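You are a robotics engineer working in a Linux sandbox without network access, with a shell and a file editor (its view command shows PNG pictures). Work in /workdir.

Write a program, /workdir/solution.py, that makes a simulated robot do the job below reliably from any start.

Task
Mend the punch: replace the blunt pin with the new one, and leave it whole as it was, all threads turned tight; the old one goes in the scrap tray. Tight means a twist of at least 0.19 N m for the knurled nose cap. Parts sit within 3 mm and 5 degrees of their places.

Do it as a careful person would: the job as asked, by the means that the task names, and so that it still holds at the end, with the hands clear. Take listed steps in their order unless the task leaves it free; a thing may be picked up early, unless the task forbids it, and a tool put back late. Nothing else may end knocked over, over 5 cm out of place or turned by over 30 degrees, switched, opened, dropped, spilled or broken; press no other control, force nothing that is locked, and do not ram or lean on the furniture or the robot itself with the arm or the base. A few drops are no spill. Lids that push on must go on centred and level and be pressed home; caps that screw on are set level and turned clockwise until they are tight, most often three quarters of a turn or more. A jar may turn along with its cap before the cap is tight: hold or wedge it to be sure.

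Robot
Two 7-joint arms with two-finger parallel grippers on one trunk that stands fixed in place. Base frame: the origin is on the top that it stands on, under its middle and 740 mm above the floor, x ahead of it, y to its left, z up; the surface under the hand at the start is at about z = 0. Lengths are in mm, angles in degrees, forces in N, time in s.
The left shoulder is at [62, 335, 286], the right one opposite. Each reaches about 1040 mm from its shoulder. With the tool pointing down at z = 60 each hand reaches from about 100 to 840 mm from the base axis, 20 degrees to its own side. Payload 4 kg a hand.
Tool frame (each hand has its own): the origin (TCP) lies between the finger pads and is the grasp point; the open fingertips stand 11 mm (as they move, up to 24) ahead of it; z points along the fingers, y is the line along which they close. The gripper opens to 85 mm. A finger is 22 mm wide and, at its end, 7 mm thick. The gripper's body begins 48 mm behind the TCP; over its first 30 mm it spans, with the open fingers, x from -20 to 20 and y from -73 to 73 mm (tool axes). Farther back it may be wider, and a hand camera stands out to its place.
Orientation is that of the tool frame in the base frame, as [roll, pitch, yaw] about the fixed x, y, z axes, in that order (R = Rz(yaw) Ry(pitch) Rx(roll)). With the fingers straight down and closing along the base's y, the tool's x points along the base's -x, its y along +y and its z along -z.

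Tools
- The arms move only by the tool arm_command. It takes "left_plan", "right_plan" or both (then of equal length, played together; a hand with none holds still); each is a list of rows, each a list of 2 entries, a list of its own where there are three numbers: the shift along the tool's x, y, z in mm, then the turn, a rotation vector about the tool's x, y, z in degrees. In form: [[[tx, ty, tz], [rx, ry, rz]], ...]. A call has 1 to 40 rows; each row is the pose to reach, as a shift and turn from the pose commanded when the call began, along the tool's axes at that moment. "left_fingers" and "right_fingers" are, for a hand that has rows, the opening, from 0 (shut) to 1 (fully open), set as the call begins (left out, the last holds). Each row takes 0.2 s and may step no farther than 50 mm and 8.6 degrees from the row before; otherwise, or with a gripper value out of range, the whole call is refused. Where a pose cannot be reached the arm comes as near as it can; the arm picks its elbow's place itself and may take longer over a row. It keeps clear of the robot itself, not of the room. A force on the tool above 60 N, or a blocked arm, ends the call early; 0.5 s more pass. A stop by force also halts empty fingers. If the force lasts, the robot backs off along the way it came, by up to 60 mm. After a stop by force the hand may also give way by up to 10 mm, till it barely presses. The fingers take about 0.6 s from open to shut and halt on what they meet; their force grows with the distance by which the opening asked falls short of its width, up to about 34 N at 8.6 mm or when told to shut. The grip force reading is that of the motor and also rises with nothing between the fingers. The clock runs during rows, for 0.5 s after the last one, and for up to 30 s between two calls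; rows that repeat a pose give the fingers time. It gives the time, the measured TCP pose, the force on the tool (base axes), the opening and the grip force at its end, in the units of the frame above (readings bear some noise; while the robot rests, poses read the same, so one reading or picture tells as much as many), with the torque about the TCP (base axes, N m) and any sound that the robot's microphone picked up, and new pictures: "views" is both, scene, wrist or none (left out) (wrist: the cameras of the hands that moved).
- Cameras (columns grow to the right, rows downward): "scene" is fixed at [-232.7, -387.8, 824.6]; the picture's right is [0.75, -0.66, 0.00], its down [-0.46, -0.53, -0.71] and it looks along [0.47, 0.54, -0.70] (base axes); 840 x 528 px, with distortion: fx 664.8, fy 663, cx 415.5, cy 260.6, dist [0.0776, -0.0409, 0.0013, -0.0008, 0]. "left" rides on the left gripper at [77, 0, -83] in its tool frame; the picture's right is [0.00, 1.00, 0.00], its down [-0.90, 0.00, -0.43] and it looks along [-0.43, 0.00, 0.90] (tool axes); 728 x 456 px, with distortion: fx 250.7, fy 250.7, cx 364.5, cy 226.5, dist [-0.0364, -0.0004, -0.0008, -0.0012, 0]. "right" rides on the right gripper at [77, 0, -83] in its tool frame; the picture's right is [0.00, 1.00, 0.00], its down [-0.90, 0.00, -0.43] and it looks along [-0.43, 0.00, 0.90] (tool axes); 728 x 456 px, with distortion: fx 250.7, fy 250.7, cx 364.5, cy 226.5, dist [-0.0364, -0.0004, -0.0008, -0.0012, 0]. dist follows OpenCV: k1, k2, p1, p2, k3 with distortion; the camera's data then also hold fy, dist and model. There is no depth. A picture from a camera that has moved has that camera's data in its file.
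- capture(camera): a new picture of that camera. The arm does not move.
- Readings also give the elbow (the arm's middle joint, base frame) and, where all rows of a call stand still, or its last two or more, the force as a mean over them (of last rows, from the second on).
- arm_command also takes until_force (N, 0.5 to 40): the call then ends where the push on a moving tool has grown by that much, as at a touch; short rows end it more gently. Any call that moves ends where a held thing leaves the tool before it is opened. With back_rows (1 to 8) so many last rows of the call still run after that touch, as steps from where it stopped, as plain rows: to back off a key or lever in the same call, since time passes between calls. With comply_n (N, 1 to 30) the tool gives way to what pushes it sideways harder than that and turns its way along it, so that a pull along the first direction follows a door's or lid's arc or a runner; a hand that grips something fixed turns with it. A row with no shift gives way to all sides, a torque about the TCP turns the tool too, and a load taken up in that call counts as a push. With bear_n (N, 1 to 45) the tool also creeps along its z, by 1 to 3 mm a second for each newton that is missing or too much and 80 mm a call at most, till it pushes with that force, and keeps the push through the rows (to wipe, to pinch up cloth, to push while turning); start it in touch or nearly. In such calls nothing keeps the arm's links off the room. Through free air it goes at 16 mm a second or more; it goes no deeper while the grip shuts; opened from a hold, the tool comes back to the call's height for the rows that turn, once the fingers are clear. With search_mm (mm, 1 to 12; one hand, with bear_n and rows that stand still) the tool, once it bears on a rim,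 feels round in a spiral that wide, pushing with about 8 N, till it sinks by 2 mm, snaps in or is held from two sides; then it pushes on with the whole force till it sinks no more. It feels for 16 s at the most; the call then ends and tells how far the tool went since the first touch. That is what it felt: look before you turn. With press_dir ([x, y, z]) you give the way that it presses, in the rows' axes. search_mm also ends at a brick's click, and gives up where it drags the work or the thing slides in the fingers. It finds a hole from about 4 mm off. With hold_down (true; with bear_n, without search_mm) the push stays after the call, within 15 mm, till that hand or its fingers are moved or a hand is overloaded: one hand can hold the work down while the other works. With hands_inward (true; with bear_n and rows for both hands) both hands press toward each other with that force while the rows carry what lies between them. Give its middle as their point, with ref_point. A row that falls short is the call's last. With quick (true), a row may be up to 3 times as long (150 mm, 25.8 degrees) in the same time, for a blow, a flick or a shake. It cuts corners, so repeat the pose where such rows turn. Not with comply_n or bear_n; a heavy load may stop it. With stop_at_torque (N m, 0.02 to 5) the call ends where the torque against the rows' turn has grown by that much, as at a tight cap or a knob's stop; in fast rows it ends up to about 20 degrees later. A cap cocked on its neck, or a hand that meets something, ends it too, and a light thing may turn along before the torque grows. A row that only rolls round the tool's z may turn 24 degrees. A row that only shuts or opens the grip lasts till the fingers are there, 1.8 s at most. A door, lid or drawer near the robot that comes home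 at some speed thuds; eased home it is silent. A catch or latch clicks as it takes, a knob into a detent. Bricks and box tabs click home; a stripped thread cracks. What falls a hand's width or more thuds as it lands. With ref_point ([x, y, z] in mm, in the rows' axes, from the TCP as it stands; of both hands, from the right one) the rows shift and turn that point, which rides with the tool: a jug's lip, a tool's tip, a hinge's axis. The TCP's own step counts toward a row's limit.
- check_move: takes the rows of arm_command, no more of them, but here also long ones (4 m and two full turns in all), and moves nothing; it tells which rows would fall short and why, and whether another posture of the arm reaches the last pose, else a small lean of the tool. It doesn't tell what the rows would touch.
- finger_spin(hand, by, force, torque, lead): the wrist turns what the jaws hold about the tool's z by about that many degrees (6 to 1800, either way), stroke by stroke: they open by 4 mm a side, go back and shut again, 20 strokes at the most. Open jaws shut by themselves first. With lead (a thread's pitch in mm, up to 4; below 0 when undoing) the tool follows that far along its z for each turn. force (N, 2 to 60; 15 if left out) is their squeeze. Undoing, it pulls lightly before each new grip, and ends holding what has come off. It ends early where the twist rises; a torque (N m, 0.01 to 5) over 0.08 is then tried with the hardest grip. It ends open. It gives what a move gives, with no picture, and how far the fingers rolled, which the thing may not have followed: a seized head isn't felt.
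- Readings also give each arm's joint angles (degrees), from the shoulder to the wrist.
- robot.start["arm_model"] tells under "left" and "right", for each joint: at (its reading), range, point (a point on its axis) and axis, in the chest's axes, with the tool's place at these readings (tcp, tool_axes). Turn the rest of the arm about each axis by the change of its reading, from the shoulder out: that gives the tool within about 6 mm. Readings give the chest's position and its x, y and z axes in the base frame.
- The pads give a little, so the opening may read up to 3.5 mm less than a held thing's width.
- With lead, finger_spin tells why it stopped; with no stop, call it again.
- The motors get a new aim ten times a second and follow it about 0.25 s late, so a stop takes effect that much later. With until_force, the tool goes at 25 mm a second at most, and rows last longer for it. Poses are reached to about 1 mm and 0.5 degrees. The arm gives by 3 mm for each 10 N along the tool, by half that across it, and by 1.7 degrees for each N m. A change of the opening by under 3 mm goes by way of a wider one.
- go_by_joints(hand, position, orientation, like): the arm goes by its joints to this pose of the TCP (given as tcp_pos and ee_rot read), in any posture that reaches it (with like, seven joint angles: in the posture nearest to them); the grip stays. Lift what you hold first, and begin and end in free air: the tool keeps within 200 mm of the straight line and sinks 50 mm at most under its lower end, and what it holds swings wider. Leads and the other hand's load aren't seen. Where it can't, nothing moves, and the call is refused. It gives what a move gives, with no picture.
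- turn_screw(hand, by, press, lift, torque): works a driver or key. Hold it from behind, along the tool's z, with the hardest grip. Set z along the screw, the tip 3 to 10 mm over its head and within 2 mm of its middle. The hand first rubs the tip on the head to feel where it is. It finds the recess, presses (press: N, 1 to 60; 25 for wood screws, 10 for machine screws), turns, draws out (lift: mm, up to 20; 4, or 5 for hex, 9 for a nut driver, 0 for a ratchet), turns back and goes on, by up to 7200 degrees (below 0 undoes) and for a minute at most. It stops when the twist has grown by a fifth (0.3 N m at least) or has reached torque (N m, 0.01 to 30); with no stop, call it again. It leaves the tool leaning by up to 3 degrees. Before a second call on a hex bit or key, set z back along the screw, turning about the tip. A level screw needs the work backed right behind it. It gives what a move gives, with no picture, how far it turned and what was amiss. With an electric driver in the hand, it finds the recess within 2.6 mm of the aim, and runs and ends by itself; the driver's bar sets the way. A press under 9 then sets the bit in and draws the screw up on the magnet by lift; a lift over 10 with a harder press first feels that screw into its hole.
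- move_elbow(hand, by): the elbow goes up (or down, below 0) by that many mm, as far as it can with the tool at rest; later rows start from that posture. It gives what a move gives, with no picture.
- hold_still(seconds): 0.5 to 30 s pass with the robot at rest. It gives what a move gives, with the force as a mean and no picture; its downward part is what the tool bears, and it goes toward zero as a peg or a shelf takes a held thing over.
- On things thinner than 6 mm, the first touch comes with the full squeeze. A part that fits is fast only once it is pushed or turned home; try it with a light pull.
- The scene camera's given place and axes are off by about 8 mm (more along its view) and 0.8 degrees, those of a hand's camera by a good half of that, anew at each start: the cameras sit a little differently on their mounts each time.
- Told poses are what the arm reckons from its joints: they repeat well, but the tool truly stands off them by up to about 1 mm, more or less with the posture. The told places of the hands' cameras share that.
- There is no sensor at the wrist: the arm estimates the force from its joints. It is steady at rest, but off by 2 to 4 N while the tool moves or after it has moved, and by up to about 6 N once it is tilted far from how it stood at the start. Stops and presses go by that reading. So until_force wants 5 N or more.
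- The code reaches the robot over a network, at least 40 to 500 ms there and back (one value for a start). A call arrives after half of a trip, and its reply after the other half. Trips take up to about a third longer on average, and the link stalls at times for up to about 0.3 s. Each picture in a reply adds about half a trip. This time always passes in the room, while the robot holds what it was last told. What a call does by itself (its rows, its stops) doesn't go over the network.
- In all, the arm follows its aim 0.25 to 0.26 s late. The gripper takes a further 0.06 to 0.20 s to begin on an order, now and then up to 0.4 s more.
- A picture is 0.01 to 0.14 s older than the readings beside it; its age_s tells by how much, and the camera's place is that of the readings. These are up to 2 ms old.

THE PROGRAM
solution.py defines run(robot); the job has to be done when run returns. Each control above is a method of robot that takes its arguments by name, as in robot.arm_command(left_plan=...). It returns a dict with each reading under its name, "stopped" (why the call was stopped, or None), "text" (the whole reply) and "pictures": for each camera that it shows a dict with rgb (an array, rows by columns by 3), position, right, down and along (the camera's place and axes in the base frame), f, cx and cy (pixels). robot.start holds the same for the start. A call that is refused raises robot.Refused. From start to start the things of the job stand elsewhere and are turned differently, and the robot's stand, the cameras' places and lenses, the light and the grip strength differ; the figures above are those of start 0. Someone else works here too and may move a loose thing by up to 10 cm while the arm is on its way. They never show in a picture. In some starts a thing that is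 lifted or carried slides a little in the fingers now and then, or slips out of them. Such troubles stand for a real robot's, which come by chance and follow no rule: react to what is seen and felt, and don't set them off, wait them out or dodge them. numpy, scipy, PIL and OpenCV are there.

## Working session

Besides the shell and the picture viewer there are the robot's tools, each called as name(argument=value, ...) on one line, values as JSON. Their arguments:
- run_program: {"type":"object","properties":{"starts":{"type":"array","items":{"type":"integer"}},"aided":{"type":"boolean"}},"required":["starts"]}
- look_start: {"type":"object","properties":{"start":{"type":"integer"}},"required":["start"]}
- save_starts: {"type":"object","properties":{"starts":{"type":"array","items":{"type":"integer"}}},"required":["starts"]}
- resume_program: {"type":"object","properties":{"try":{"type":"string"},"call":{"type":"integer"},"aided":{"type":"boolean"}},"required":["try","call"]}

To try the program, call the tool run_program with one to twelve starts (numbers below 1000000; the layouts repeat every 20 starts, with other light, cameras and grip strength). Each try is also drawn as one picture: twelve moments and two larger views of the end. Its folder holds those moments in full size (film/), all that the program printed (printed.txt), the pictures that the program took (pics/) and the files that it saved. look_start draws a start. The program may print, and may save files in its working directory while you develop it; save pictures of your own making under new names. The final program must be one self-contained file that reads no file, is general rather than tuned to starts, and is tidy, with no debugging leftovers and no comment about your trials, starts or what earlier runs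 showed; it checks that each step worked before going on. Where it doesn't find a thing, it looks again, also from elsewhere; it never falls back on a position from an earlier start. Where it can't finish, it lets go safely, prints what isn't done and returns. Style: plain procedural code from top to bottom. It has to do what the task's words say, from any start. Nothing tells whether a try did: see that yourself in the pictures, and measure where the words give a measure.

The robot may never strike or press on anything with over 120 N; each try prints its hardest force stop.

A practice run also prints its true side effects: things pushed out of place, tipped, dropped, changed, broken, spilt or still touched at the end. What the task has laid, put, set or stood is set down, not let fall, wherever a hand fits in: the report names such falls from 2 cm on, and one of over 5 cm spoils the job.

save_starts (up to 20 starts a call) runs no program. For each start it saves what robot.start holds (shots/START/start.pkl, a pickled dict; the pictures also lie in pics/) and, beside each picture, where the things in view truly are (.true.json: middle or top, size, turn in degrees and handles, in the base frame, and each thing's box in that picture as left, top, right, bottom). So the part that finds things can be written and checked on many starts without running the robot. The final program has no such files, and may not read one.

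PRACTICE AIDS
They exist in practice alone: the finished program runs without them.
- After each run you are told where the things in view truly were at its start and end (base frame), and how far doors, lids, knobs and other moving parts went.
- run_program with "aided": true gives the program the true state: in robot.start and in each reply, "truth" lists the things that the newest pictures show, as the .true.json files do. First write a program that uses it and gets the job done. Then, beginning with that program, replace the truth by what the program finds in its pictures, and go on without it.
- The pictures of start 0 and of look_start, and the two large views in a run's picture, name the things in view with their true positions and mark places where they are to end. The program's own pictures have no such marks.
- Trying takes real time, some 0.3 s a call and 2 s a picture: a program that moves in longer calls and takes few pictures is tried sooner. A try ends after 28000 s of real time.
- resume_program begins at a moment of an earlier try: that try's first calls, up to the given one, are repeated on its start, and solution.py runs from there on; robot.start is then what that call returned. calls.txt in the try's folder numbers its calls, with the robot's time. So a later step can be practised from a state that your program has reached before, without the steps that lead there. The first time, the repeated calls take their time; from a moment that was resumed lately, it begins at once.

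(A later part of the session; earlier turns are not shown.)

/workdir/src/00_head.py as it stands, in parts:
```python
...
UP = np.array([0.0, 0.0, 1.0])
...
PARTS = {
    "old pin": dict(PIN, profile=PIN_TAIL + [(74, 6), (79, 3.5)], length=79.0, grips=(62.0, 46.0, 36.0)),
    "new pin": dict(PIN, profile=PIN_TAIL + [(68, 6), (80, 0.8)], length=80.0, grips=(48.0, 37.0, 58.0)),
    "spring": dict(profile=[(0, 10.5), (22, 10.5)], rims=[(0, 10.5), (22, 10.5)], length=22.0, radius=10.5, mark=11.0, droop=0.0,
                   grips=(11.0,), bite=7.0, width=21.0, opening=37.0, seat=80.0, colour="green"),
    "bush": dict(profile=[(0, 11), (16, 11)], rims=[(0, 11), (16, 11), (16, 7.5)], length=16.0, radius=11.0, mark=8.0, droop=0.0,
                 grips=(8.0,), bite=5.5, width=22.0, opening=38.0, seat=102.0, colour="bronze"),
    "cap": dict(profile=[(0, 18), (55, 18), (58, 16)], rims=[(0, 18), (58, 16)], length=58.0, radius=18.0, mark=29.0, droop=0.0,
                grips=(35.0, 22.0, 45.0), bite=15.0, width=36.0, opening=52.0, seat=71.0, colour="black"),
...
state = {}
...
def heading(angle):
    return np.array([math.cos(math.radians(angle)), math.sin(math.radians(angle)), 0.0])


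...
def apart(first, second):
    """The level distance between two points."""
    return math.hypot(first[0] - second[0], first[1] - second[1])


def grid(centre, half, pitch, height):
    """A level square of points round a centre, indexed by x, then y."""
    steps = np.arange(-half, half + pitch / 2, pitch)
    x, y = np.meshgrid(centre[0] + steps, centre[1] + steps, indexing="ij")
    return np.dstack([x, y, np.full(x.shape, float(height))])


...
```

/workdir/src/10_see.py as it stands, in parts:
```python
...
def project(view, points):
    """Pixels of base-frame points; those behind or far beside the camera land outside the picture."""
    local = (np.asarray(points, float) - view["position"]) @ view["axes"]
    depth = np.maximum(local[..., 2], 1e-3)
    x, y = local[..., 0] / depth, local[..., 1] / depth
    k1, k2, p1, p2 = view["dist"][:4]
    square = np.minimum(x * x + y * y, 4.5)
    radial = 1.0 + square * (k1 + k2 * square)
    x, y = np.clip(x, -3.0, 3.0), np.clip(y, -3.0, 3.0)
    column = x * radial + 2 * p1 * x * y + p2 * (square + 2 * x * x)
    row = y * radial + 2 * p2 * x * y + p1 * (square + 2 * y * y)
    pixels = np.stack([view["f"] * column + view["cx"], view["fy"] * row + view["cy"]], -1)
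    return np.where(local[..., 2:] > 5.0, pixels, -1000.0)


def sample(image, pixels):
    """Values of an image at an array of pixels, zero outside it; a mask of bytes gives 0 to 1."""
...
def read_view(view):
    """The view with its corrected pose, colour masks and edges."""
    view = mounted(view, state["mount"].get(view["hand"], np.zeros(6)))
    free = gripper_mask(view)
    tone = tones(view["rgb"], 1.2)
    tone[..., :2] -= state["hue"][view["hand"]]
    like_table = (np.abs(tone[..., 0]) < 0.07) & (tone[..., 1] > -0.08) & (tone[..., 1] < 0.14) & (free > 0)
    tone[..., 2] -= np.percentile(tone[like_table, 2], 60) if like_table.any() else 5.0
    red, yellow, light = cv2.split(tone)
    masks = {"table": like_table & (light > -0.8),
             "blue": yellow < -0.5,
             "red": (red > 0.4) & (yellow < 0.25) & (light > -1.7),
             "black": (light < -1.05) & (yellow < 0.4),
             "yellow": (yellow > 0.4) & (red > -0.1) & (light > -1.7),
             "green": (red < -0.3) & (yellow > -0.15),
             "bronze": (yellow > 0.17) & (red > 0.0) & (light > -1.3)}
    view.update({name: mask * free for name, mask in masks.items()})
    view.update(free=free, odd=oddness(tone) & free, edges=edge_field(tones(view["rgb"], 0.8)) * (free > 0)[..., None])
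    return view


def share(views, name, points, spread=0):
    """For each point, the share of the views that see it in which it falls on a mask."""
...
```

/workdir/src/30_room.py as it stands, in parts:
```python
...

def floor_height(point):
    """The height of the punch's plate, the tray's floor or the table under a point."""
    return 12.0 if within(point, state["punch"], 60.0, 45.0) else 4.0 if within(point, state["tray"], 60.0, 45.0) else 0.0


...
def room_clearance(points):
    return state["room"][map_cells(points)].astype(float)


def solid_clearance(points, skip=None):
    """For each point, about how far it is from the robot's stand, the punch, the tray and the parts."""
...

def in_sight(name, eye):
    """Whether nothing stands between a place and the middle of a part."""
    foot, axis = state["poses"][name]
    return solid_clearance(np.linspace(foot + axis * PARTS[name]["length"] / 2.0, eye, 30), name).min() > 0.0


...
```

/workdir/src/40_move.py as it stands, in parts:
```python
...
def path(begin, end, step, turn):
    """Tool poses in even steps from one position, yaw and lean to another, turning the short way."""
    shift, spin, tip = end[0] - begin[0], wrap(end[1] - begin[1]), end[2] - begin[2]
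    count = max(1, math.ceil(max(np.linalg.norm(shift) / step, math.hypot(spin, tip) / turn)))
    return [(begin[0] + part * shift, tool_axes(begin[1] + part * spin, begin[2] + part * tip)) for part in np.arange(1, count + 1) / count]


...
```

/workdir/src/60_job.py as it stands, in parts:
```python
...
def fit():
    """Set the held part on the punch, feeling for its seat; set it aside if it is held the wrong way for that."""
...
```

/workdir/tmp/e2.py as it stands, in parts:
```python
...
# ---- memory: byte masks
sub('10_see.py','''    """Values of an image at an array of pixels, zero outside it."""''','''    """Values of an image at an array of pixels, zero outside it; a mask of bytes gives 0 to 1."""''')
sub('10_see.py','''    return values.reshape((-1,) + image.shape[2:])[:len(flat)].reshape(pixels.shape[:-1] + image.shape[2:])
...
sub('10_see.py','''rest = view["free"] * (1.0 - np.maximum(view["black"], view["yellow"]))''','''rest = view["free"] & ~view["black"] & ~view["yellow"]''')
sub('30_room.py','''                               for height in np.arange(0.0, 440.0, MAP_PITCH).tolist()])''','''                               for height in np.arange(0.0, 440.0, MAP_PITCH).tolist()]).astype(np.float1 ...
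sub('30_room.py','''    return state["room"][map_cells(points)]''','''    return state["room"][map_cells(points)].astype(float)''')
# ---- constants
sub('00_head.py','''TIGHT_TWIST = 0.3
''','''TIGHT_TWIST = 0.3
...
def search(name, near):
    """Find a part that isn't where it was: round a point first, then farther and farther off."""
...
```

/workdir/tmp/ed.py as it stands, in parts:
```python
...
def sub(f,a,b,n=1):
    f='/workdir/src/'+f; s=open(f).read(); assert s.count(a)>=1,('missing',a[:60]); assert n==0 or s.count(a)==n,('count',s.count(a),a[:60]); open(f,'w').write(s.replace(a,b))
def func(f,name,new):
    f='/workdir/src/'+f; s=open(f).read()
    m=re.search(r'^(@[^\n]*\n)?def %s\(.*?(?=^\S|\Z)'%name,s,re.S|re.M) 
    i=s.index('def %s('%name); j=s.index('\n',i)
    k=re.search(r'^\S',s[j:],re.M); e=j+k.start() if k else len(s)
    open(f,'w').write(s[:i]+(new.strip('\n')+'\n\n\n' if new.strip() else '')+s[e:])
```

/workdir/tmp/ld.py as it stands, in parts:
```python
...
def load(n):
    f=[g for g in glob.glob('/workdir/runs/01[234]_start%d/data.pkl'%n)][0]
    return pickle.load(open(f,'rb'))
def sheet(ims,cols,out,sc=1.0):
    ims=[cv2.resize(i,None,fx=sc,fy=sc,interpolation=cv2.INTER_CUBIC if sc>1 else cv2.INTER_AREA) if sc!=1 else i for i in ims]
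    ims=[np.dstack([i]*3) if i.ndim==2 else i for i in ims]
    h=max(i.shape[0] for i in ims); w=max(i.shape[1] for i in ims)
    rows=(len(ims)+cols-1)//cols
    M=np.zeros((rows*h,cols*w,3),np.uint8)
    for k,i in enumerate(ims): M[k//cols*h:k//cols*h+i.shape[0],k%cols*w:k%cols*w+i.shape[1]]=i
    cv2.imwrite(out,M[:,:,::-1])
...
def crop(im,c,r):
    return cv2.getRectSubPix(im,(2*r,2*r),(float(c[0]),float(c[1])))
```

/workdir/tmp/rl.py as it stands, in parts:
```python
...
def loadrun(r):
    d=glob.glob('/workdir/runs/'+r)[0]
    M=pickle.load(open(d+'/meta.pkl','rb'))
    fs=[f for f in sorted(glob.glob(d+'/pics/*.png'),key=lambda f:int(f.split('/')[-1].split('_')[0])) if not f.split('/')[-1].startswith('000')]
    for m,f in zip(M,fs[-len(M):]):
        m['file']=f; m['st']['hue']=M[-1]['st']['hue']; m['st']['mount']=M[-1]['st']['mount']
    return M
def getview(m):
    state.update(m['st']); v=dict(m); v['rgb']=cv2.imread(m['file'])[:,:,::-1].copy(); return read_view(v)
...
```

```bash
cd /workdir && cat src/dev.py build.py tmp/ed.py tmp/rl.py tmp/ev.sh; ls; ls tries 2>/dev/null | tail -30
```

```text
# ---------------------------------------------------------------- dev only
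import pickle, time
TRUE = {"cap": "knurled nose cap", "bush": "bronze guide bush", "spring": "green die spring", "old pin": "blunt pin", "new pin": "new pin", "tray": "scrap tray"}
DEV = {"truth": {}, "meta": [], "on": True, "t0": time.process_time()}

def short(x):
    if isinstance(x, np.ndarray): return '[' + ' '.join(short(v) for v in x) + ']'
    if isinstance(x, (float, np.floating)): return ('%.2f' if abs(x) < 3 else '%.1f') % x
    if isinstance(x, (list, tuple)): return '(' + ' '.join(short(v) for v in x) + ')'
    return str(x)

def note(*a):
    line = ' '.join(short(x) for x in a)
    if DEV["on"]:
        with open('log.txt', 'a') as f: print('%.0f/%.0f' % (state["reply"]["clock"], time.process_time() - DEV["t0"]), line, file=f)
    elif DEV.get("echo"): print(line)

def truth_of(name):
    t = DEV["truth"].get(TRUE[name])
    return 'TRUE %s tilt %s yaw %s' % (t["centre"], t.get("tilt"), t.get("yaw")) if t else ''

def note_move(hand, poses, options):
    r = state["reply"]; p, a = measured(hand)
    extra = [l for l in r['text'].split('\n') if not l.startswith(('left_', 'right_', 'chest', 'clock', 'left joints', 'right joints'))]
    note('  mv', hand[0], poses[-1][0], np.round(yaw_and_lean(a)).astype(int), 'e', p - poses[-1][0], 'F', np.array(r[hand + '_contact_force']), 'Tz', r[hand + '_wrist_torque'][2], 'g', r[hand + '_finger_gap'],
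         'j', np.round(r[hand + '_joint angles']).astype(int), {k: v for k, v in options.items() if k != 'press_dir'} or '', extra or '')

def note_picture(hand, reply):
    DEV["truth"] = {t["name"]: t for t in reply.get("truth", []) if "centre" in t}
    v = new_view(hand, reply["pictures"][hand], finger_gap()); v.pop("rgb")
    v.update(truth=DEV["truth"], clock=state["reply"]["clock"], st={k: pickle.loads(pickle.dumps(state.get(k))) for k in ("held", "poses", "hue", "mount", "punch", "tray")})
    DEV["meta"].append(v)
    pickle.dump(DEV["meta"], open('meta.pkl', 'wb'))
    note('  pic', len(DEV["meta"]) - 1, *( [state["held"][0], 'believed', held_pose()[0] + held_pose()[1] * PARTS[state["held"][0]]["length"] / 2, truth_of(state["held"][0])] if state["held"] else []))

import random, json, os
DEV.update(json.load(open('/workdir/tmp/dev.json')) if os.path.exists('/workdir/tmp/dev.json') else {})
DEV.update(rng=random.Random(), carry=None, drops={}, seen={})

def dev_steps(steps):
    if DEV.get("skip tighten"): steps = steps[:-1]
    return steps

def dev_drop(poses, options):
    """Let the held part fall at a random distance along its carry."""
    if not state["held"]:
        DEV["carry"] = None
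        return
    name = state["held"][0]
    if DEV["carry"] is None:
        chance = DEV.get("drop", 0) if DEV["drops"].get(name, 0) < DEV.get("drops each", 2) else 0
        DEV["carry"] = DEV["rng"].uniform(25, 330) if DEV["rng"].random() < chance else 1e9
    if 'bear_n' in options: return
    hand = state["hand"]; at_ = state["aim"][hand][0]
    for i, (p, _) in enumerate(poses):
        DEV["carry"] -= np.linalg.norm(p - at_); at_ = p
        if DEV["carry"] < 0:
            DEV["drops"][name] = DEV["drops"].get(name, 0) + 1
            if i > 1:
                state["reply"] = state["robot"].arm_command(**{hand + "_plan": as_rows(poses[:i - 1])}, **options)
                state["aim"][hand] = measured(hand) if state["reply"]["stopped"] else poses[i - 2]
                if state["reply"]["stopped"]: DEV["carry"] = 1e9; return
            rest = poses[max(i - 1, 0):][:4]
            state["reply"] = state["robot"].arm_command(**{hand + "_plan": as_rows(rest), hand + "_fingers": (PARTS[name]["width"] + 5) / 85})
            state["aim"][hand] = measured(hand)
            note('INJECTED drop', name, held_pose()[0])
            raise Dropped()

def true_pose(name, t, views):
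    c = np.array(t["centre"], float); L = PARTS[name]["length"]; tilt = math.radians(t["tilt"])
    if t["tilt"] < 8 or t["tilt"] > 172:
        ax = UP if t["tilt"] < 8 or name in ("spring", "bush") else -UP
        return c - ax * L / 2, ax
    best = None
    shifts = grid((0, 0), 2, 1, 0).reshape(-1, 3)
    for side in (90, -90):
        for d in np.arange(-24, 25, 3) if abs(t["tilt"] - 90) > 3 else [0]:
            ax = heading(t["yaw"] + side + d) * math.sin(tilt) + UP * math.cos(tilt)
            s = match(name, views, c - ax * L / 2, ax, shifts).max()
            if best is None or s > best[0]: best = s, c - ax * L / 2, ax
    note('true pose', name, best)
    return best[1:]

def dev_search(name, views, spot):
    """Record a search, and with the oracle answer it from the truth."""
    idx = [v["idx"] for v in views]
    t = next((DEV["meta"][i]["truth"][TRUE[name]] for i in idx[::-1] if TRUE[name] in DEV["meta"][i]["truth"]), None)
    note('SEARCH', name, spot, idx, t and (t["centre"], t["tilt"], t["yaw"]))
    DEV.setdefault("searches", []).append(dict(name=name, spot=spot, idx=idx, truth=t, poses=dict(state["poses"]), punch=state["punch"], tray=state["tray"], held=state["held"]))
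    pickle.dump(DEV["searches"], open('searches.pkl', 'wb'))
    np.savez_compressed('room.npz', room=state["room"], bare=state["bare"]) if len(DEV["searches"]) <= 2 else None
    if DEV.get("oracle") and t:
        state["poses"][name] = true_pose(name, t, views)
        if on_punch(name) and state["poses"][name][1][2] > 0.9: state["poses"][name] = at(state["punch"][0], state["poses"][name][0][2]), UP
        return True
    return False
import glob,sys
src=''.join(open(f).read() for f in sorted(glob.glob('/workdir/src/[0-9]*.py')))
if 'final' in sys.argv:
    src=''.join(l for l in src.splitlines(True) if not l.rstrip().endswith('# dev'))
else:
    src+=open('/workdir/src/dev.py').read()
open('/workdir/solution.py','w').write(src)
compile(src,'solution.py','exec'); print(len(src.splitlines()),'lines')
import re
def sub(f,a,b,n=1):
    f='/workdir/src/'+f; s=open(f).read(); assert s.count(a)>=1,('missing',a[:60]); assert n==0 or s.count(a)==n,('count',s.count(a),a[:60]); open(f,'w').write(s.replace(a,b))
def func(f,name,new):
    f='/workdir/src/'+f; s=open(f).read()
    m=re.search(r'^(@[^\n]*\n)?def %s\(.*?(?=^\S|\Z)'%name,s,re.S|re.M) 
    i=s.index('def %s('%name); j=s.index('\n',i)
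    k=re.search(r'^\S',s[j:],re.M); e=j+k.start() if k else len(s)
    open(f,'w').write(s[:i]+(new.strip('\n')+'\n\n\n' if new.strip() else '')+s[e:])
import pickle,glob,sys,numpy as np,cv2
sys.path.insert(0,'/workdir/tmp')
from ld import sheet,crop
exec(open('/workdir/solution.py').read())
DEV['on']=False
def loadrun(r):
    d=glob.glob('/workdir/runs/'+r)[0]
    M=pickle.load(open(d+'/meta.pkl','rb'))
    fs=[f for f in sorted(glob.glob(d+'/pics/*.png'),key=lambda f:int(f.split('/')[-1].split('_')[0])) if not f.split('/')[-1].startswith('000')]
    for m,f in zip(M,fs[-len(M):]):
        m['file']=f; m['st']['hue']=M[-1]['st']['hue']; m['st']['mount']=M[-1]['st']['mount']
    return M
def getview(m):
    state.update(m['st']); v=dict(m); v['rgb']=cv2.imread(m['file'])[:,:,::-1].copy(); return read_view(v)
def draw(v,name,foot,axis,sc=1,im=None,col=(0,255,0)):
    if im is None: im=cv2.resize(v['rgb'],None,fx=sc,fy=sc,interpolation=cv2.INTER_CUBIC)
    for p in project(v,outline(name,foot,axis,v['position'])[0]):
        cv2.circle(im,(int(round((p[0]+.5)*sc-.5)),int(round((p[1]+.5)*sc-.5))),0 if sc<3 else 1,col,-1)
    return im
def tpose(m,name):
    t=m['truth'].get(TRUE[name]); return t
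#!/bin/bash
# short event view of a run's log
grep -v '  mv\|  pic\|  still\|  elbow\|approach\|route\|turned\| tray (\|true pose' /workdir/runs/$1/log.txt | sed 's/ yaw -\?[0-9.]*$//; s/^\([0-9]*\)\/[0-9]*/\1/' | cut -c1-${2:-150}
build.py
consts.py
core.py
geo.py
lib0.py
lib1.py
parts.py
pics
runs
see.py
shots
solution.py
src
src_v1
start0
tmp
```

View /workdir/start0/pics/000_scene.png

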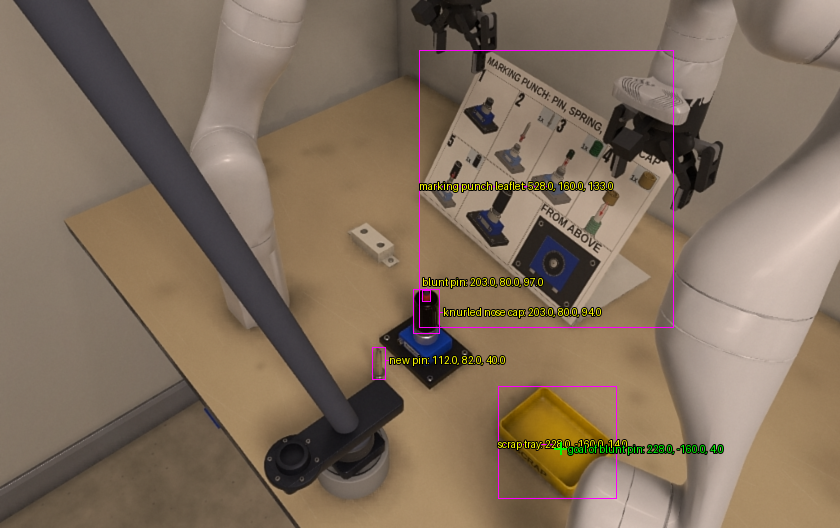

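```bash
cd /workdir && ls runs | tr '\n' ' '; du -sh runs; df -h /workdir | tail -1; cat tmp/ld.py; cat tmp/t4.py | head -50
```

```text
002_start0 003_start0 004_start0 005_start0 006_start0 007_start0 008_start0 009_start0 010_start0 011_start0 012_start11 012_start8 013_start0 013_start1 013_start2 013_start3 013_start4 013_start5 013_start6 013_start7 013_start9 014_start10 014_start12 014_start13 014_start14 014_start15 014_start16 014_start17 014_start18 014_start19 015_start12 016_start20 016_start23 017_start2 018_start20 018_start23 019_start20 019_start21 019_start22 019_start24 019_start25 019_start26 019_start27 019_start28 019_start29 019_start30 020_start21 020_start26 020_start33 021_start31 021_start32 021_start34 021_start35 021_start36 021_start37 021_start38 021_start39 1.4G	runs
/dev/vda        252G  2.9G   79G   4% /
import pickle,glob,numpy as np,cv2
def load(n):
    f=[g for g in glob.glob('/workdir/runs/01[234]_start%d/data.pkl'%n)][0]
    return pickle.load(open(f,'rb'))
def sheet(ims,cols,out,sc=1.0):
    ims=[cv2.resize(i,None,fx=sc,fy=sc,interpolation=cv2.INTER_CUBIC if sc>1 else cv2.INTER_AREA) if sc!=1 else i for i in ims]
    ims=[np.dstack([i]*3) if i.ndim==2 else i for i in ims]
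    h=max(i.shape[0] for i in ims); w=max(i.shape[1] for i in ims)
    rows=(len(ims)+cols-1)//cols
    M=np.zeros((rows*h,cols*w,3),np.uint8)
    for k,i in enumerate(ims): M[k//cols*h:k//cols*h+i.shape[0],k%cols*w:k%cols*w+i.shape[1]]=i
    cv2.imwrite(out,M[:,:,::-1])
exec(open('/workdir/core.py').read()); exec(open('/workdir/geo.py').read())
def raw(p):
    v=dict(p); v['axes']=np.column_stack([p['right'],p['down'],p['along']]); return v
def crop(im,c,r):
    return cv2.getRectSubPix(im,(2*r,2*r),(float(c[0]),float(c[1])))
exec(open('/workdir/tmp/rl.py').read())
import os
def tone_of(v):
    tone=tones(v['rgb'],1.2); tone[...,:2]-=state['hue'][v['hand']]
    lt=(np.abs(tone[...,0])<.07)&(tone[...,1]>-.08)&(tone[...,1]<.14)&(v['free']>0)
    tone[...,2]-=np.percentile(tone[lt,2],60); return tone
for d in sorted(glob.glob('/workdir/runs/019_*')+glob.glob('/workdir/runs/02[01]_*')):
    if not os.path.exists(d+'/meta.pkl'): continue
    M=loadrun(d.split('/')[-1]); S={'tray':[],'blue':[],'bush':[],'spring':[],'cap':[],'table':[]}
    for i,m in enumerate(M[:60]):
        if i>15 and i%2: continue
        v=getview(m); t=tone_of(v); T=m['truth']
        def add(k,pts):
            px=project(v,pts); ok=sample(v['free'],px)>.99
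            S[k]+=list(sample(t,px)[ok])
        if i<10 and 'scrap tray' in T: add('tray',grid(T['scrap tray']['centre'],30,10,4).reshape(-1,3))
        if i<10 and 'knurled nose cap' in T:
            c=np.array(T['knurled nose cap']['centre']); add('blue',np.array([[c[0]+a,c[1]+b,41] for a in(-22,22) for b in (-22,22)],float)); add('table',grid((c[0]+130,c[1]),40,20,0).reshape(-1,3))
        for k in ('bush','spring','cap'):
            tt=T.get(TRUE[k])
            if i>15 and tt and tt['centre'][2]<30 and tt['centre'][2]>0 and apart(tt['centre'],v['position'])<220:
                c=np.array(tt['centre'],float); e=(v['position']-c); e/=np.linalg.norm(e); a=np.cross(e,[.3,.5,.1]); a/=np.linalg.norm(a); b=np.cross(e,a)
                r=7 if k!='cap' else 12
                add(k,np.array([c+r*(math.cos(q)*a+math.sin(q)*b) for q in np.arange(8)*.785]))
    f=lambda k,j,qs: '/'.join('%.2f'%x for x in np.percentile(np.array(S[k])[:,j],qs)) if S[k] else '-'
    print(d[-7:],'tray y',f('tray',1,[10,50]),'blue y',f('blue',1,[50]),'tab y',f('table',1,[95]),'| bush r',f('bush',0,[20,50]),'y',f('bush',1,[20,50]),'l',f('bush',2,[10,90]),'| spr r',f('spring',0,[50,75]),'| cap l',f('cap',2,[50,85]))
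```

```bash
cd /workdir && cat > tmp/t5.py <<'E'
exec(open('/workdir/tmp/rl.py').read())
import os
ims=[]
for d in sorted(glob.glob('/workdir/runs/02[01]_*')):
    if not os.path.exists(d+'/searches.pkl'): continue
    S=pickle.load(open(d+'/searches.pkl','rb')); M=loadrun(d.split('/')[-1])
    print(d[-11:],' | '.join('%d %s %s'%(k,s['name'][:3],('(%d,%d,%d)t%d'%(*s['truth']['centre'],s['truth']['tilt'])) if s['truth'] else '-') for k,s in enumerate(S)))
    for k,s in enumerate(S):
        if s['name']=='cap' and s['truth'] and s['truth']['centre'][2]>0:
            for i in s['idx']:
                v=getview(M[i]); c=np.array(s['truth']['centre'],float); p=project(v,c); dist=np.linalg.norm(c-v['position'])
                im=cv2.resize(crop(v['rgb'],np.clip(p,0,700),int(250*48/dist)),(150,150),interpolation=cv2.INTER_CUBIC)
                im=(255*(im/255.)**0.55).astype(np.uint8)
                cv2.putText(im,'%s/%d t%d'%(d[-2:],k,s['truth']['tilt']),(2,12),0,.45,(255,0,0),1); ims.append(im)
sheet(ims[:54],9,'/workdir/tmp/a.png')
E
python tmp/t5.py
```

```text
020_start21 0 new (188,-89,40)t0 | 1 bus (276,-75,8)t0 | 2 spr (217,14,11)t0 | 3 old (171,-260,13)t95 | 4 spr (30,139,10)t90 | 5 bus (153,-20,110)t0
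020_start26 0 new (155,12,40)t0 | 1 cap (473,316,19)t90 | 2 bus (263,29,11)t90 | 3 spr (367,-1,10)t90 | 4 old (230,-156,13)t95 | 5 spr (225,-38,11)t0 | 6 bus (265,41,11)t90 | 7 cap (547,341,19)t90
020_start33 0 new (215,133,40)t0 | 1 cap (322,-15,19)t90 | 2 bus - | 3 bus - | 4 bus - | 5 bus - | 6 bus - | 7 bus - | 8 bus - | 9 bus - | 10 spr (190,120,10)t90 | 11 old (203,30,97)t0 | 12 old (203,-87,9)t95 | 13 old (231,-217,13)t95 | 14 new (142,152,9)t95 | 15 spr (99,173,10)t90 | 16 new (141,147,9)t95
021_start31 0 new (482,-3,40)t0 | 1 bus (470,-97,110)t0 | 2 bus (329,-97,8)t0 | 3 old (545,-35,9)t95 | 4 old (557,-49,9)t95 | 5 old (557,-49,9)t95 | 6 old (557,-49,9)t95 | 7 old (557,-49,9)t95 | 8 old (557,-49,9)t95 | 9 old (557,-49,9)t95 | 10 old (557,-49,9)t95 | 11 old (557,-49,9)t95 | 12 old (557,-49,9)t95 | 13 old (557,-49,9)t95 | 14 old (557,-49,9)t95 | 15 spr (563,-206,11)t180 | 16 spr (587,-194,10)t90 | 17 bus (469,-98,83)t0 | 18 cap (140,-592,-721)t90
021_start32 0 new (82,-20,40)t0 | 1 cap (387,19,19)t90 | 2 bus (199,139,8)t0 | 3 spr (323,109,11)t0 | 4 old (242,-56,9)t95 | 5 old (226,-203,13)t95 | 6 new (82,-20,40)t0 | 7 new (81,-20,40)t0 | 8 new (82,-20,40)t0 | 9 new (82,-20,40)t0 | 10 new (82,-20,40)t0 | 11 new (82,-21,40)t0 | 12 new (82,-21,40)t0 | 13 new (82,-22,40)t0 | 14 new (82,-21,40)t0 | 15 new (82,-22,40)t0 | 16 spr (327,107,11)t0 | 17 bus (234,461,8)t180 | 18 bus (203,30,105)t180 | 19 cap (407,-53,19)t90 | 20 cap (440,100,18)t90
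021_start34 0 new (115,26,40)t0 | 1 bus (203,30,110)t0 | 2 spr (202,30,91)t0 | 3 spr (336,142,11)t0 | 4 old (225,-206,13)t95 | 5 new (80,39,9)t95 | 6 new (66,33,9)t95 | 7 cap (203,30,100)t0
021_start35 0 new (208,136,40)t0 | 1 cap (256,-21,111)t14 | 2 bus (277,2,44)t0 | 3 spr (253,-19,91)t0 | 4 old (275,-253,13)t95 | 5 spr (429,141,11)t0 | 6 spr (416,157,10)t90 | 7 cap (374,-17,29)t0 | 8 cap (373,-16,29)t0
021_start36 0 new (269,168,40)t0 | 1 bus (339,221,8)t0 | 2 spr (261,138,11)t0 | 3 old (323,-32,9)t95 | 4 old (257,-8,9)t95 | 5 old (228,-161,13)t95 | 6 new (269,167,40)t0 | 7 new (203,80,97)t0 | 8 spr (267,113,10)t90 | 9 spr (204,217,10)t90 | 10 bus (203,80,88)t0
021_start38 0 new (244,145,40)t0 | 1 cap (286,58,19)t90 | 2 bus (193,185,8)t180 | 3 spr (216,-89,10)t90 | 4 old (203,30,97)t0 | 5 old (228,-204,13)t95 | 6 new (260,106,9)t95 | 7 new (355,145,9)t95 | 8 bus (216,213,8)t0 | 9 cap (184,155,19)t90
021_start39 0 new (222,235,9)t95 | 1 cap (348,-94,19)t90 | 2 bus (273,-23,11)t90 | 3 old (283,-242,9)t95 | 4 new (301,58,9)t95 | 5 new (232,67,9)t95 | 6 spr (335,41,10)t90 | 7 bus (269,-32,11)t90 | 8 cap (311,66,19)t90
```

View /workdir/tmp/a.png

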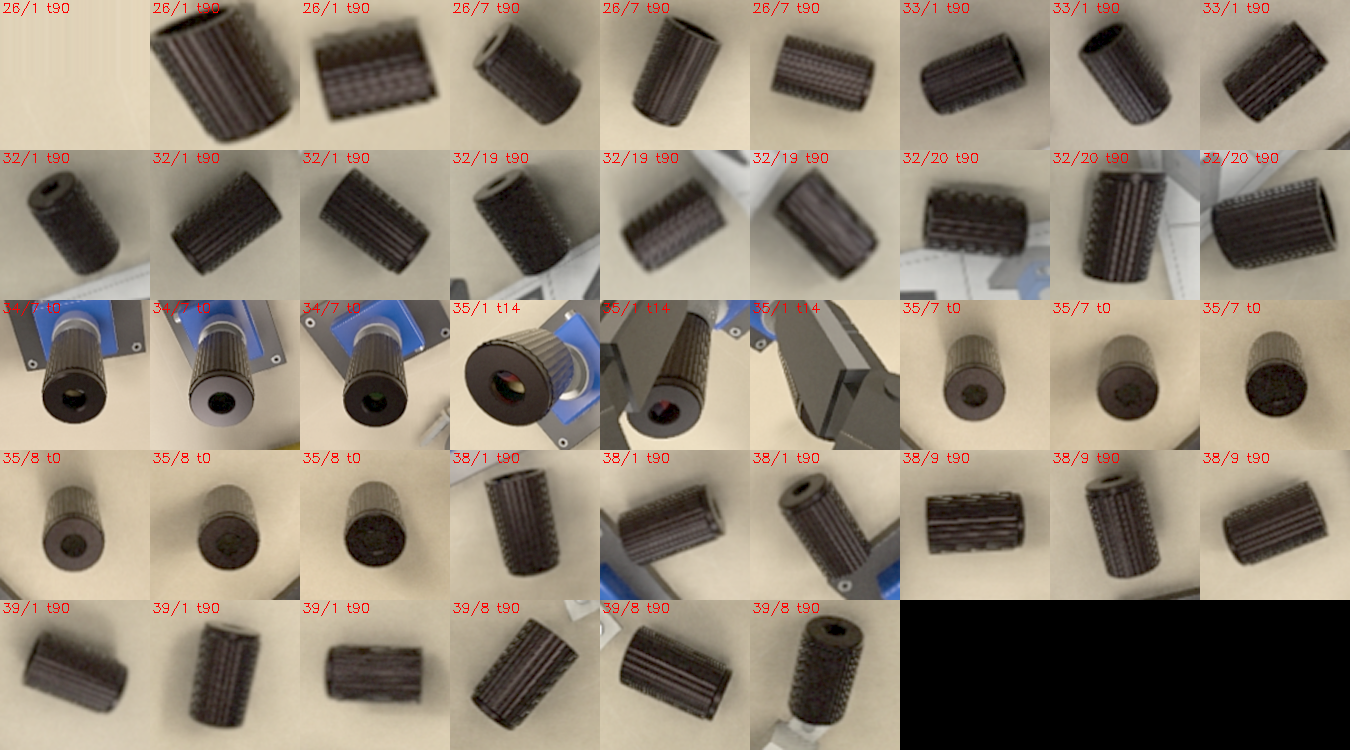

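```bash
cd /workdir && cp -r src src_v2 && cat > src/20_parts.py <<'E'
# ---------------------------------------------------------------- loose parts, as solids of revolution

def unit(vectors):
    return vectors / np.maximum(np.linalg.norm(vectors, axis=-1, keepdims=True), 1e-9)


@functools.lru_cache
def template(name):
    """A part's edges from its middle along its axis, to the side and toward the eye: points, directions, and weights by the eye's angle.

    A pin's sides count against it where they run on past its ends, as those of a rim or a board do.
    """
    part = PARTS[name]
    stations, radii = np.array(part["profile"], float).T
    rows = []
    for station, sign in itertools.product(np.arange(2.0, stations[-1] - 1.0, 4.0), (-1.0, 1.0)):
        radius = np.interp(station, stations, radii)
        rows.append((station, sign * radius, 0.0, 0.2, sign * (np.interp(station + 0.2, stations, radii) - radius), 0.0, 1.0))
    for (station, radius), angle in itertools.product(part["rims"], np.arange(16) * math.pi / 8):
        rows.append((station, radius * math.cos(angle), radius * math.sin(angle), 0.0, -math.sin(angle), math.cos(angle), 1.0))
    if not part["colour"]:
        rows += [(station, side, 0.0, 1.0, 0.0, 0.0, -1.0) for station in (-14.0, -10.0, -6.0, 86.0, 90.0, 94.0) for side in (-6.0, 6.0)]
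    points, tangents, weights = np.split(np.array(rows), [3, 6], axis=1)
    angles = np.radians(np.arange(0.0, 181.0, 5.0))[:, None, None]
    probes = points[:, None] + np.array([1.5, 3.0, 6.0, 10.0, 15.0, 22.0, 32.0, 45.0])[:, None] * np.stack([np.cos(angles), 0.0 * angles, np.sin(angles)], -1)
    inside = np.hypot(probes[..., 1], probes[..., 2]) < np.interp(probes[..., 0], stations, radii, 0.0, 0.0) - 0.5
    inside &= (0.0 < probes[..., 0]) & (probes[..., 0] < stations[-1])
    return np.float32(points - [stations[-1] / 2.0, 0.0, 0.0]), np.float32(unit(tangents)), np.float32(weights[:, 0] * ~inside.any(2))


def outline(name, view, middles, axes):
    """For each of some poses of a part, the pixels of its edges, their directions there and their weights."""
    points, tangents, weights = template(name)
    toward = unit(view["position"] - middles)
    side = unit(np.cross(toward + 1e-4, axes))
    frames = np.float32(np.stack([axes, side, np.cross(axes, side)], 1))
    places = np.float32(middles)[:, None] + points @ frames
    pixels = project(view, places)
    angles = np.degrees(np.arccos(np.clip((toward * axes).sum(1), -1.0, 1.0)))
    return pixels, project(view, places + tangents @ frames) - pixels, weights[np.round(angles / 5.0).astype(int)]


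def match(name, views, middles, axes):
    """How well a part's edges and colour agree with the views, for each of some poses."""
    middles, axes = np.broadcast_arrays(np.atleast_2d(middles), np.atleast_2d(axes))
    colour, total, seen = PARTS[name]["colour"], 0.0, 0.0
    for view in views:
        pixels, runs, weights = outline(name, view, middles, axes)
        weights = weights / np.maximum(weights, 0.0).sum(1, keepdims=True)
        edges, (x, y) = sample(view["edges"], pixels), np.moveaxis(runs, -1, 0)
        agreement = (edges[..., 0] * (y * y - x * x) - edges[..., 1] * 2.0 * x * y) / (x * x + y * y + 1e-6)
        agreement = np.where(weights < 0.0, np.maximum(agreement, 0.0), agreement)
        free = sample(view["free"], pixels)
        if colour:
            centres = project(view, middles)[:, None]
            agreement += 0.5 * (sample(view[colour], centres + 0.75 * (pixels - centres)) - 0.6 * free)
        total, seen = total + (weights * agreement).sum(1), seen + (np.maximum(weights, 0.0) * free).sum(1)
    return total / np.maximum(seen, 0.6 * len(views))


def settled(name, middles, axes):
    """The nearest poses in which a part stands or lies on the ground."""
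    part = PARTS[name]
    standing = np.abs(axes[:, 2:]) > 0.7
    droop = math.radians(part["droop"])
    axes = np.where(standing, np.sign(axes[:, 2:]) * UP, unit(axes * [1.0, 1.0, 0.0]) * math.cos(droop) - UP * math.sin(droop))
    heights = np.where(standing[:, 0], part["length"] / 2.0, part["radius"] - (part["length"] / 2.0 - part["mark"]) * math.sin(droop))
    return np.column_stack([middles[:, :2], floor_height(middles) + heights]), axes


def evolve(name, views, middles, axes, spreads):
    """The best pose that is bred from some poses by smaller and smaller chance changes; one at rest is preferred."""
    length, chance = PARTS[name]["length"], np.random.default_rng(0)
    for spread in spreads:
        scores = match(name, views, middles, axes) + 0.04 * (np.abs(settled(name, middles, axes)[0] - middles)[:, 2] < 0.01)
        parents = np.argsort(-scores)[np.r_[0, np.arange(240) % 12]]
        middles, axes = middles[parents], axes[parents]
        noise = chance.normal(0.0, spread, (7, 241, 1)) * (np.arange(241) > 0)[:, None]
        middles = middles + np.hstack(noise[:3]) + noise[3] * axes * length / 25.0
        axes = unit(axes + np.hstack(noise[4:]) * 2.0 / length)
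        axes[1::7] *= -1.0
        middles[1::2], axes[1::2] = settled(name, middles[1::2], axes[1::2])
    return match(name, views, middles[0], axes[0])[0], middles[0], axes[0]


def best_near(name, views, point):
    """A rough fit round a point: the best standing poses and the best lying ones, as two starts for a closer search."""
    length, chance = PARTS[name]["length"], np.random.default_rng(0)
    standing = grid(point, 10.0, 1.25, 0.0).reshape(-1, 3)
    angles, along, across = chance.uniform([0.0, -length / 2.5, -7.0], [2.0 * math.pi, length / 2.5, 7.0], (int(25 * length), 3)).T
    level = np.column_stack([np.cos(angles), np.sin(angles), 0.0 * angles])
    lying = point + along[:, None] * level + across[:, None] * np.cross(level, UP)
    return [evolve(name, views, *settled(name, middles, axes), (2.0, 1.0, 0.0)) for middles, axes in ((standing, UP + 0.0 * standing), (lying, level))]


def likely_points(name, views, near, half):
    """Free places where a part's colour shows, or for bare steel anything small and unlike the table."""
    plane = grid(near, half, 3.0, 0.0)
    evidence = np.maximum(*[ndimage.gaussian_filter(share(views, PARTS[name]["colour"] or "odd", plane + UP * height), 2.0) for height in (10.0, 25.0)])
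    cells = np.argwhere((evidence == ndimage.maximum_filter(evidence, 9)) & (evidence > 0.12))
    points = plane[tuple(cells.T)][np.argsort(-evidence[tuple(cells.T)])]
    free = (room_clearance(points + 90.0 * UP) > 4.0) & (solid_clearance(points + 20.0 * UP, name) > 2.0)
    return points[free][:40]


def has_room(name, middle, axis):
    """Whether a pose keeps a part out of the table and of all other known things."""
    points = middle + np.linspace(-0.4, 0.4, 5)[:, None] * PARTS[name]["length"] * axis
    return min(solid_clearance(points, name).min(), points[:, 2].min()) > 1.0


def sightings(name, views, near, half):
    """The poses within a square in which a part may show, as (score, middle, axis) and the best first."""
    rough = []
    for point in likely_points(name, views, near, half):
        facing = facing_views(views, point + 15.0 * UP)
        rough += [(fit, facing) for fit in best_near(name, facing, point) if has_room(name, *fit[1:])] if facing else []
    rough.sort(key=lambda entry: -entry[0][0])
    fits = [evolve(name, facing, fit[1][None], fit[2][None], (4.0, 3.0, 2.0, 2.0, 1.0, 1.0, 0.5, 0.5, 0.25, 0.0)) for fit, facing in rough[:6]]
    return sorted((fit for fit in fits if has_room(name, *fit[1:])), key=lambda fit: -fit[0])


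def facing_views(views, point):
    """The three nearest views that have a point in their picture with nothing known before it."""
    views = [view for view in views if sample(view["free"], project(view, point)) > 0.5 and in_sight(point, view["position"])]
    return sorted(views, key=lambda view: apart(view["position"], point))[:3]


E
python - <<'E'
import sys; sys.path.insert(0,'/workdir/tmp')
from ed import *
sub('10_see.py','''    local = (np.asarray(points, float) - view["position"]) @ view["axes"]
''','''    local = (np.float32(points) - np.float32(view["position"])) @ np.float32(view["axes"])
''')
sub('10_see.py','k1, k2, p1, p2 = view["dist"][:4]','k1, k2, p1, p2 = map(float, view["dist"][:4])')
sub('10_see.py','"blue": yellow < -0.5','"blue": yellow < -0.4')
sub('10_see.py','"black": (light < -1.05) & (yellow < 0.4)','"black": (light < -1.05) & (yellow < 0.3)')
sub('10_see.py','"yellow": (yellow > 0.4) &','"yellow": (yellow > 0.25) &')
sub('00_head.py','rims=[(0, 18), (58, 16)]','rims=[(0, 18), (0, 15), (58, 16), (58, 6.7)]')
func('30_room.py','within','''
def within(points, place, half_length, half_width):
    """Whether points lie over a rectangle that is given by its middle and turn."""
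    offsets = points - place[0]
    return (np.abs(offsets @ heading(place[1])) < half_length) & (np.abs(offsets @ heading(place[1] + 90.0)) < half_width)
''')
func('30_room.py','floor_height','''
def floor_height(points):
    """The height of the punch's block or plate, the tray's floor or the table under points."""
    return 29.0 * within(points, state["punch"], 32.0, 28.0) + 12.0 * within(points, state["punch"], 60.0, 45.0) + 4.0 * within(points, state["tray"], 63.0, 48.0)
''')
func('30_room.py','in_sight','''
def in_sight(point, eye, skip=None):
    """Whether nothing known stands between a place and a point."""
    line = np.linspace(point, eye, 30)[2:]
    return solid_clearance(line, skip).min() > 0.0 and room_clearance(line[line[:, 2] > 60.0]).min(initial=1.0) > 0.0
''')
E
python build.py; grep -n "type(.*f\b" /dev/null; python - <<'E'
import pickle
M=pickle.load(open('/workdir/runs/021_start38/meta.pkl','rb')); print({k:type(v) for k,v in M[20].items()})
E
```

```text
1485 lines
{'f': <class 'float'>, 'fy': <class 'float'>, 'cx': <class 'float'>, 'cy': <class 'float'>, 'dist': <class 'numpy.ndarray'>, 'hand': <class 'str'>, 'told': <class 'tuple'>, 'tool': <class 'tuple'>, 'gap': <class 'float'>, 'truth': <class 'dict'>, 'clock': <class 'float'>, 'st': <class 'dict'>}
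```

```bash
cd /workdir && python - <<'E'
import sys; sys.path.insert(0,'/workdir/tmp')
from ed import *
sub('10_see.py','''    local = (np.float32(points) - np.float32(view["position"])) @ np.float32(view["axes"])
''','''    local = (points - view["position"].astype(points.dtype)) @ view["axes"].astype(points.dtype)
''')
E
python build.py; cat > tmp/t6.py <<'E'
exec(open('/workdir/tmp/rl.py').read())
import os
sel=sys.argv[1].split(',') if len(sys.argv)>1 else None
names=sys.argv[2].split(',') if len(sys.argv)>2 else None
for d in sorted(glob.glob('/workdir/runs/02[01]_*')):
    if not os.path.exists(d+'/searches.pkl') or (sel and sel!=['all'] and d[-2:] not in sel): continue
    S=pickle.load(open(d+'/searches.pkl','rb')); M=loadrun(d.split('/')[-1]); R=np.load(d+'/room.npz'); room,bare=R['room'],R['bare']; last=None
    for k,s in enumerate(S):
        t=s['truth']; name=s['name']
        if names and name[:3] not in names: continue
        if t and last and name==last[0] and apart(t['centre'],last[1])<4: continue
        if not t and k>3: continue
        last=t and (name,t['centre'])
        if t and apart(t['centre'],s['punch'][0])<8: continue
        views=[getview(M[i]) for i in s['idx']]
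        state.update(poses=s['poses'],punch=s['punch'],tray=s['tray'],room=room,bare=bare)
        t0=time.time(); F=sightings(name,views,s['spot'],420.0 if k==0 else 240.0); dt=time.time()-t0
        c=np.array(t['centre'],float) if t else np.zeros(3)
        good=[f for f in F if np.linalg.norm(f[1]-c)<25]; bad=[f for f in F if np.linalg.norm(f[1]-c)>=25]
        g=good[0] if good else None
        print(d[-2:],k,name[:3],'d%3d'%apart(c,s['spot']),'t%d'%t['tilt'] if t else '-', 'OK ' if F and F[0] is g and np.linalg.norm(g[1]-c)<3.5 else 'BAD', g and '%.2f e%s t%.0f'%(g[0],np.round(g[1]-c,1),math.degrees(math.acos(g[2][2]))),'| false',bad and '%.2f %s'%(bad[0][0],np.round(bad[0][1])),'%.1fs'%dt,flush=True)
E
(python tmp/t6.py 21,26,33,31,32 > tmp/o1.txt 2>&1 &  python tmp/t6.py 34,35,36,38,39 > tmp/o2.txt 2>&1; wait); cat tmp/o1.txt tmp/o2.txt
```

```text
1485 lines
Traceback (most recent call last):
  File "/workdir/tmp/t6.py", line 17, in <module>
    t0=time.time(); F=sightings(name,views,s['spot'],420.0 if k==0 else 240.0); dt=time.time()-t0
                      ~~~~~~~~~^^^^^^^^^^^^^^^^^^^^^^^^^^^^^^^^^^^^^^^^^^^^^^^
  File "<string>", line 445, in sightings
  File "<string>", line 402, in evolve
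IndexError: index 1 is out of bounds for axis 0 with size 1
Traceback (most recent call last):
  File "/workdir/tmp/t6.py", line 17, in <module>
    t0=time.time(); F=sightings(name,views,s['spot'],420.0 if k==0 else 240.0); dt=time.time()-t0
                      ~~~~~~~~~^^^^^^^^^^^^^^^^^^^^^^^^^^^^^^^^^^^^^^^^^^^^^^^
  File "<string>", line 445, in sightings
  File "<string>", line 402, in evolve
IndexError: index 1 is out of bounds for axis 0 with size 1
```

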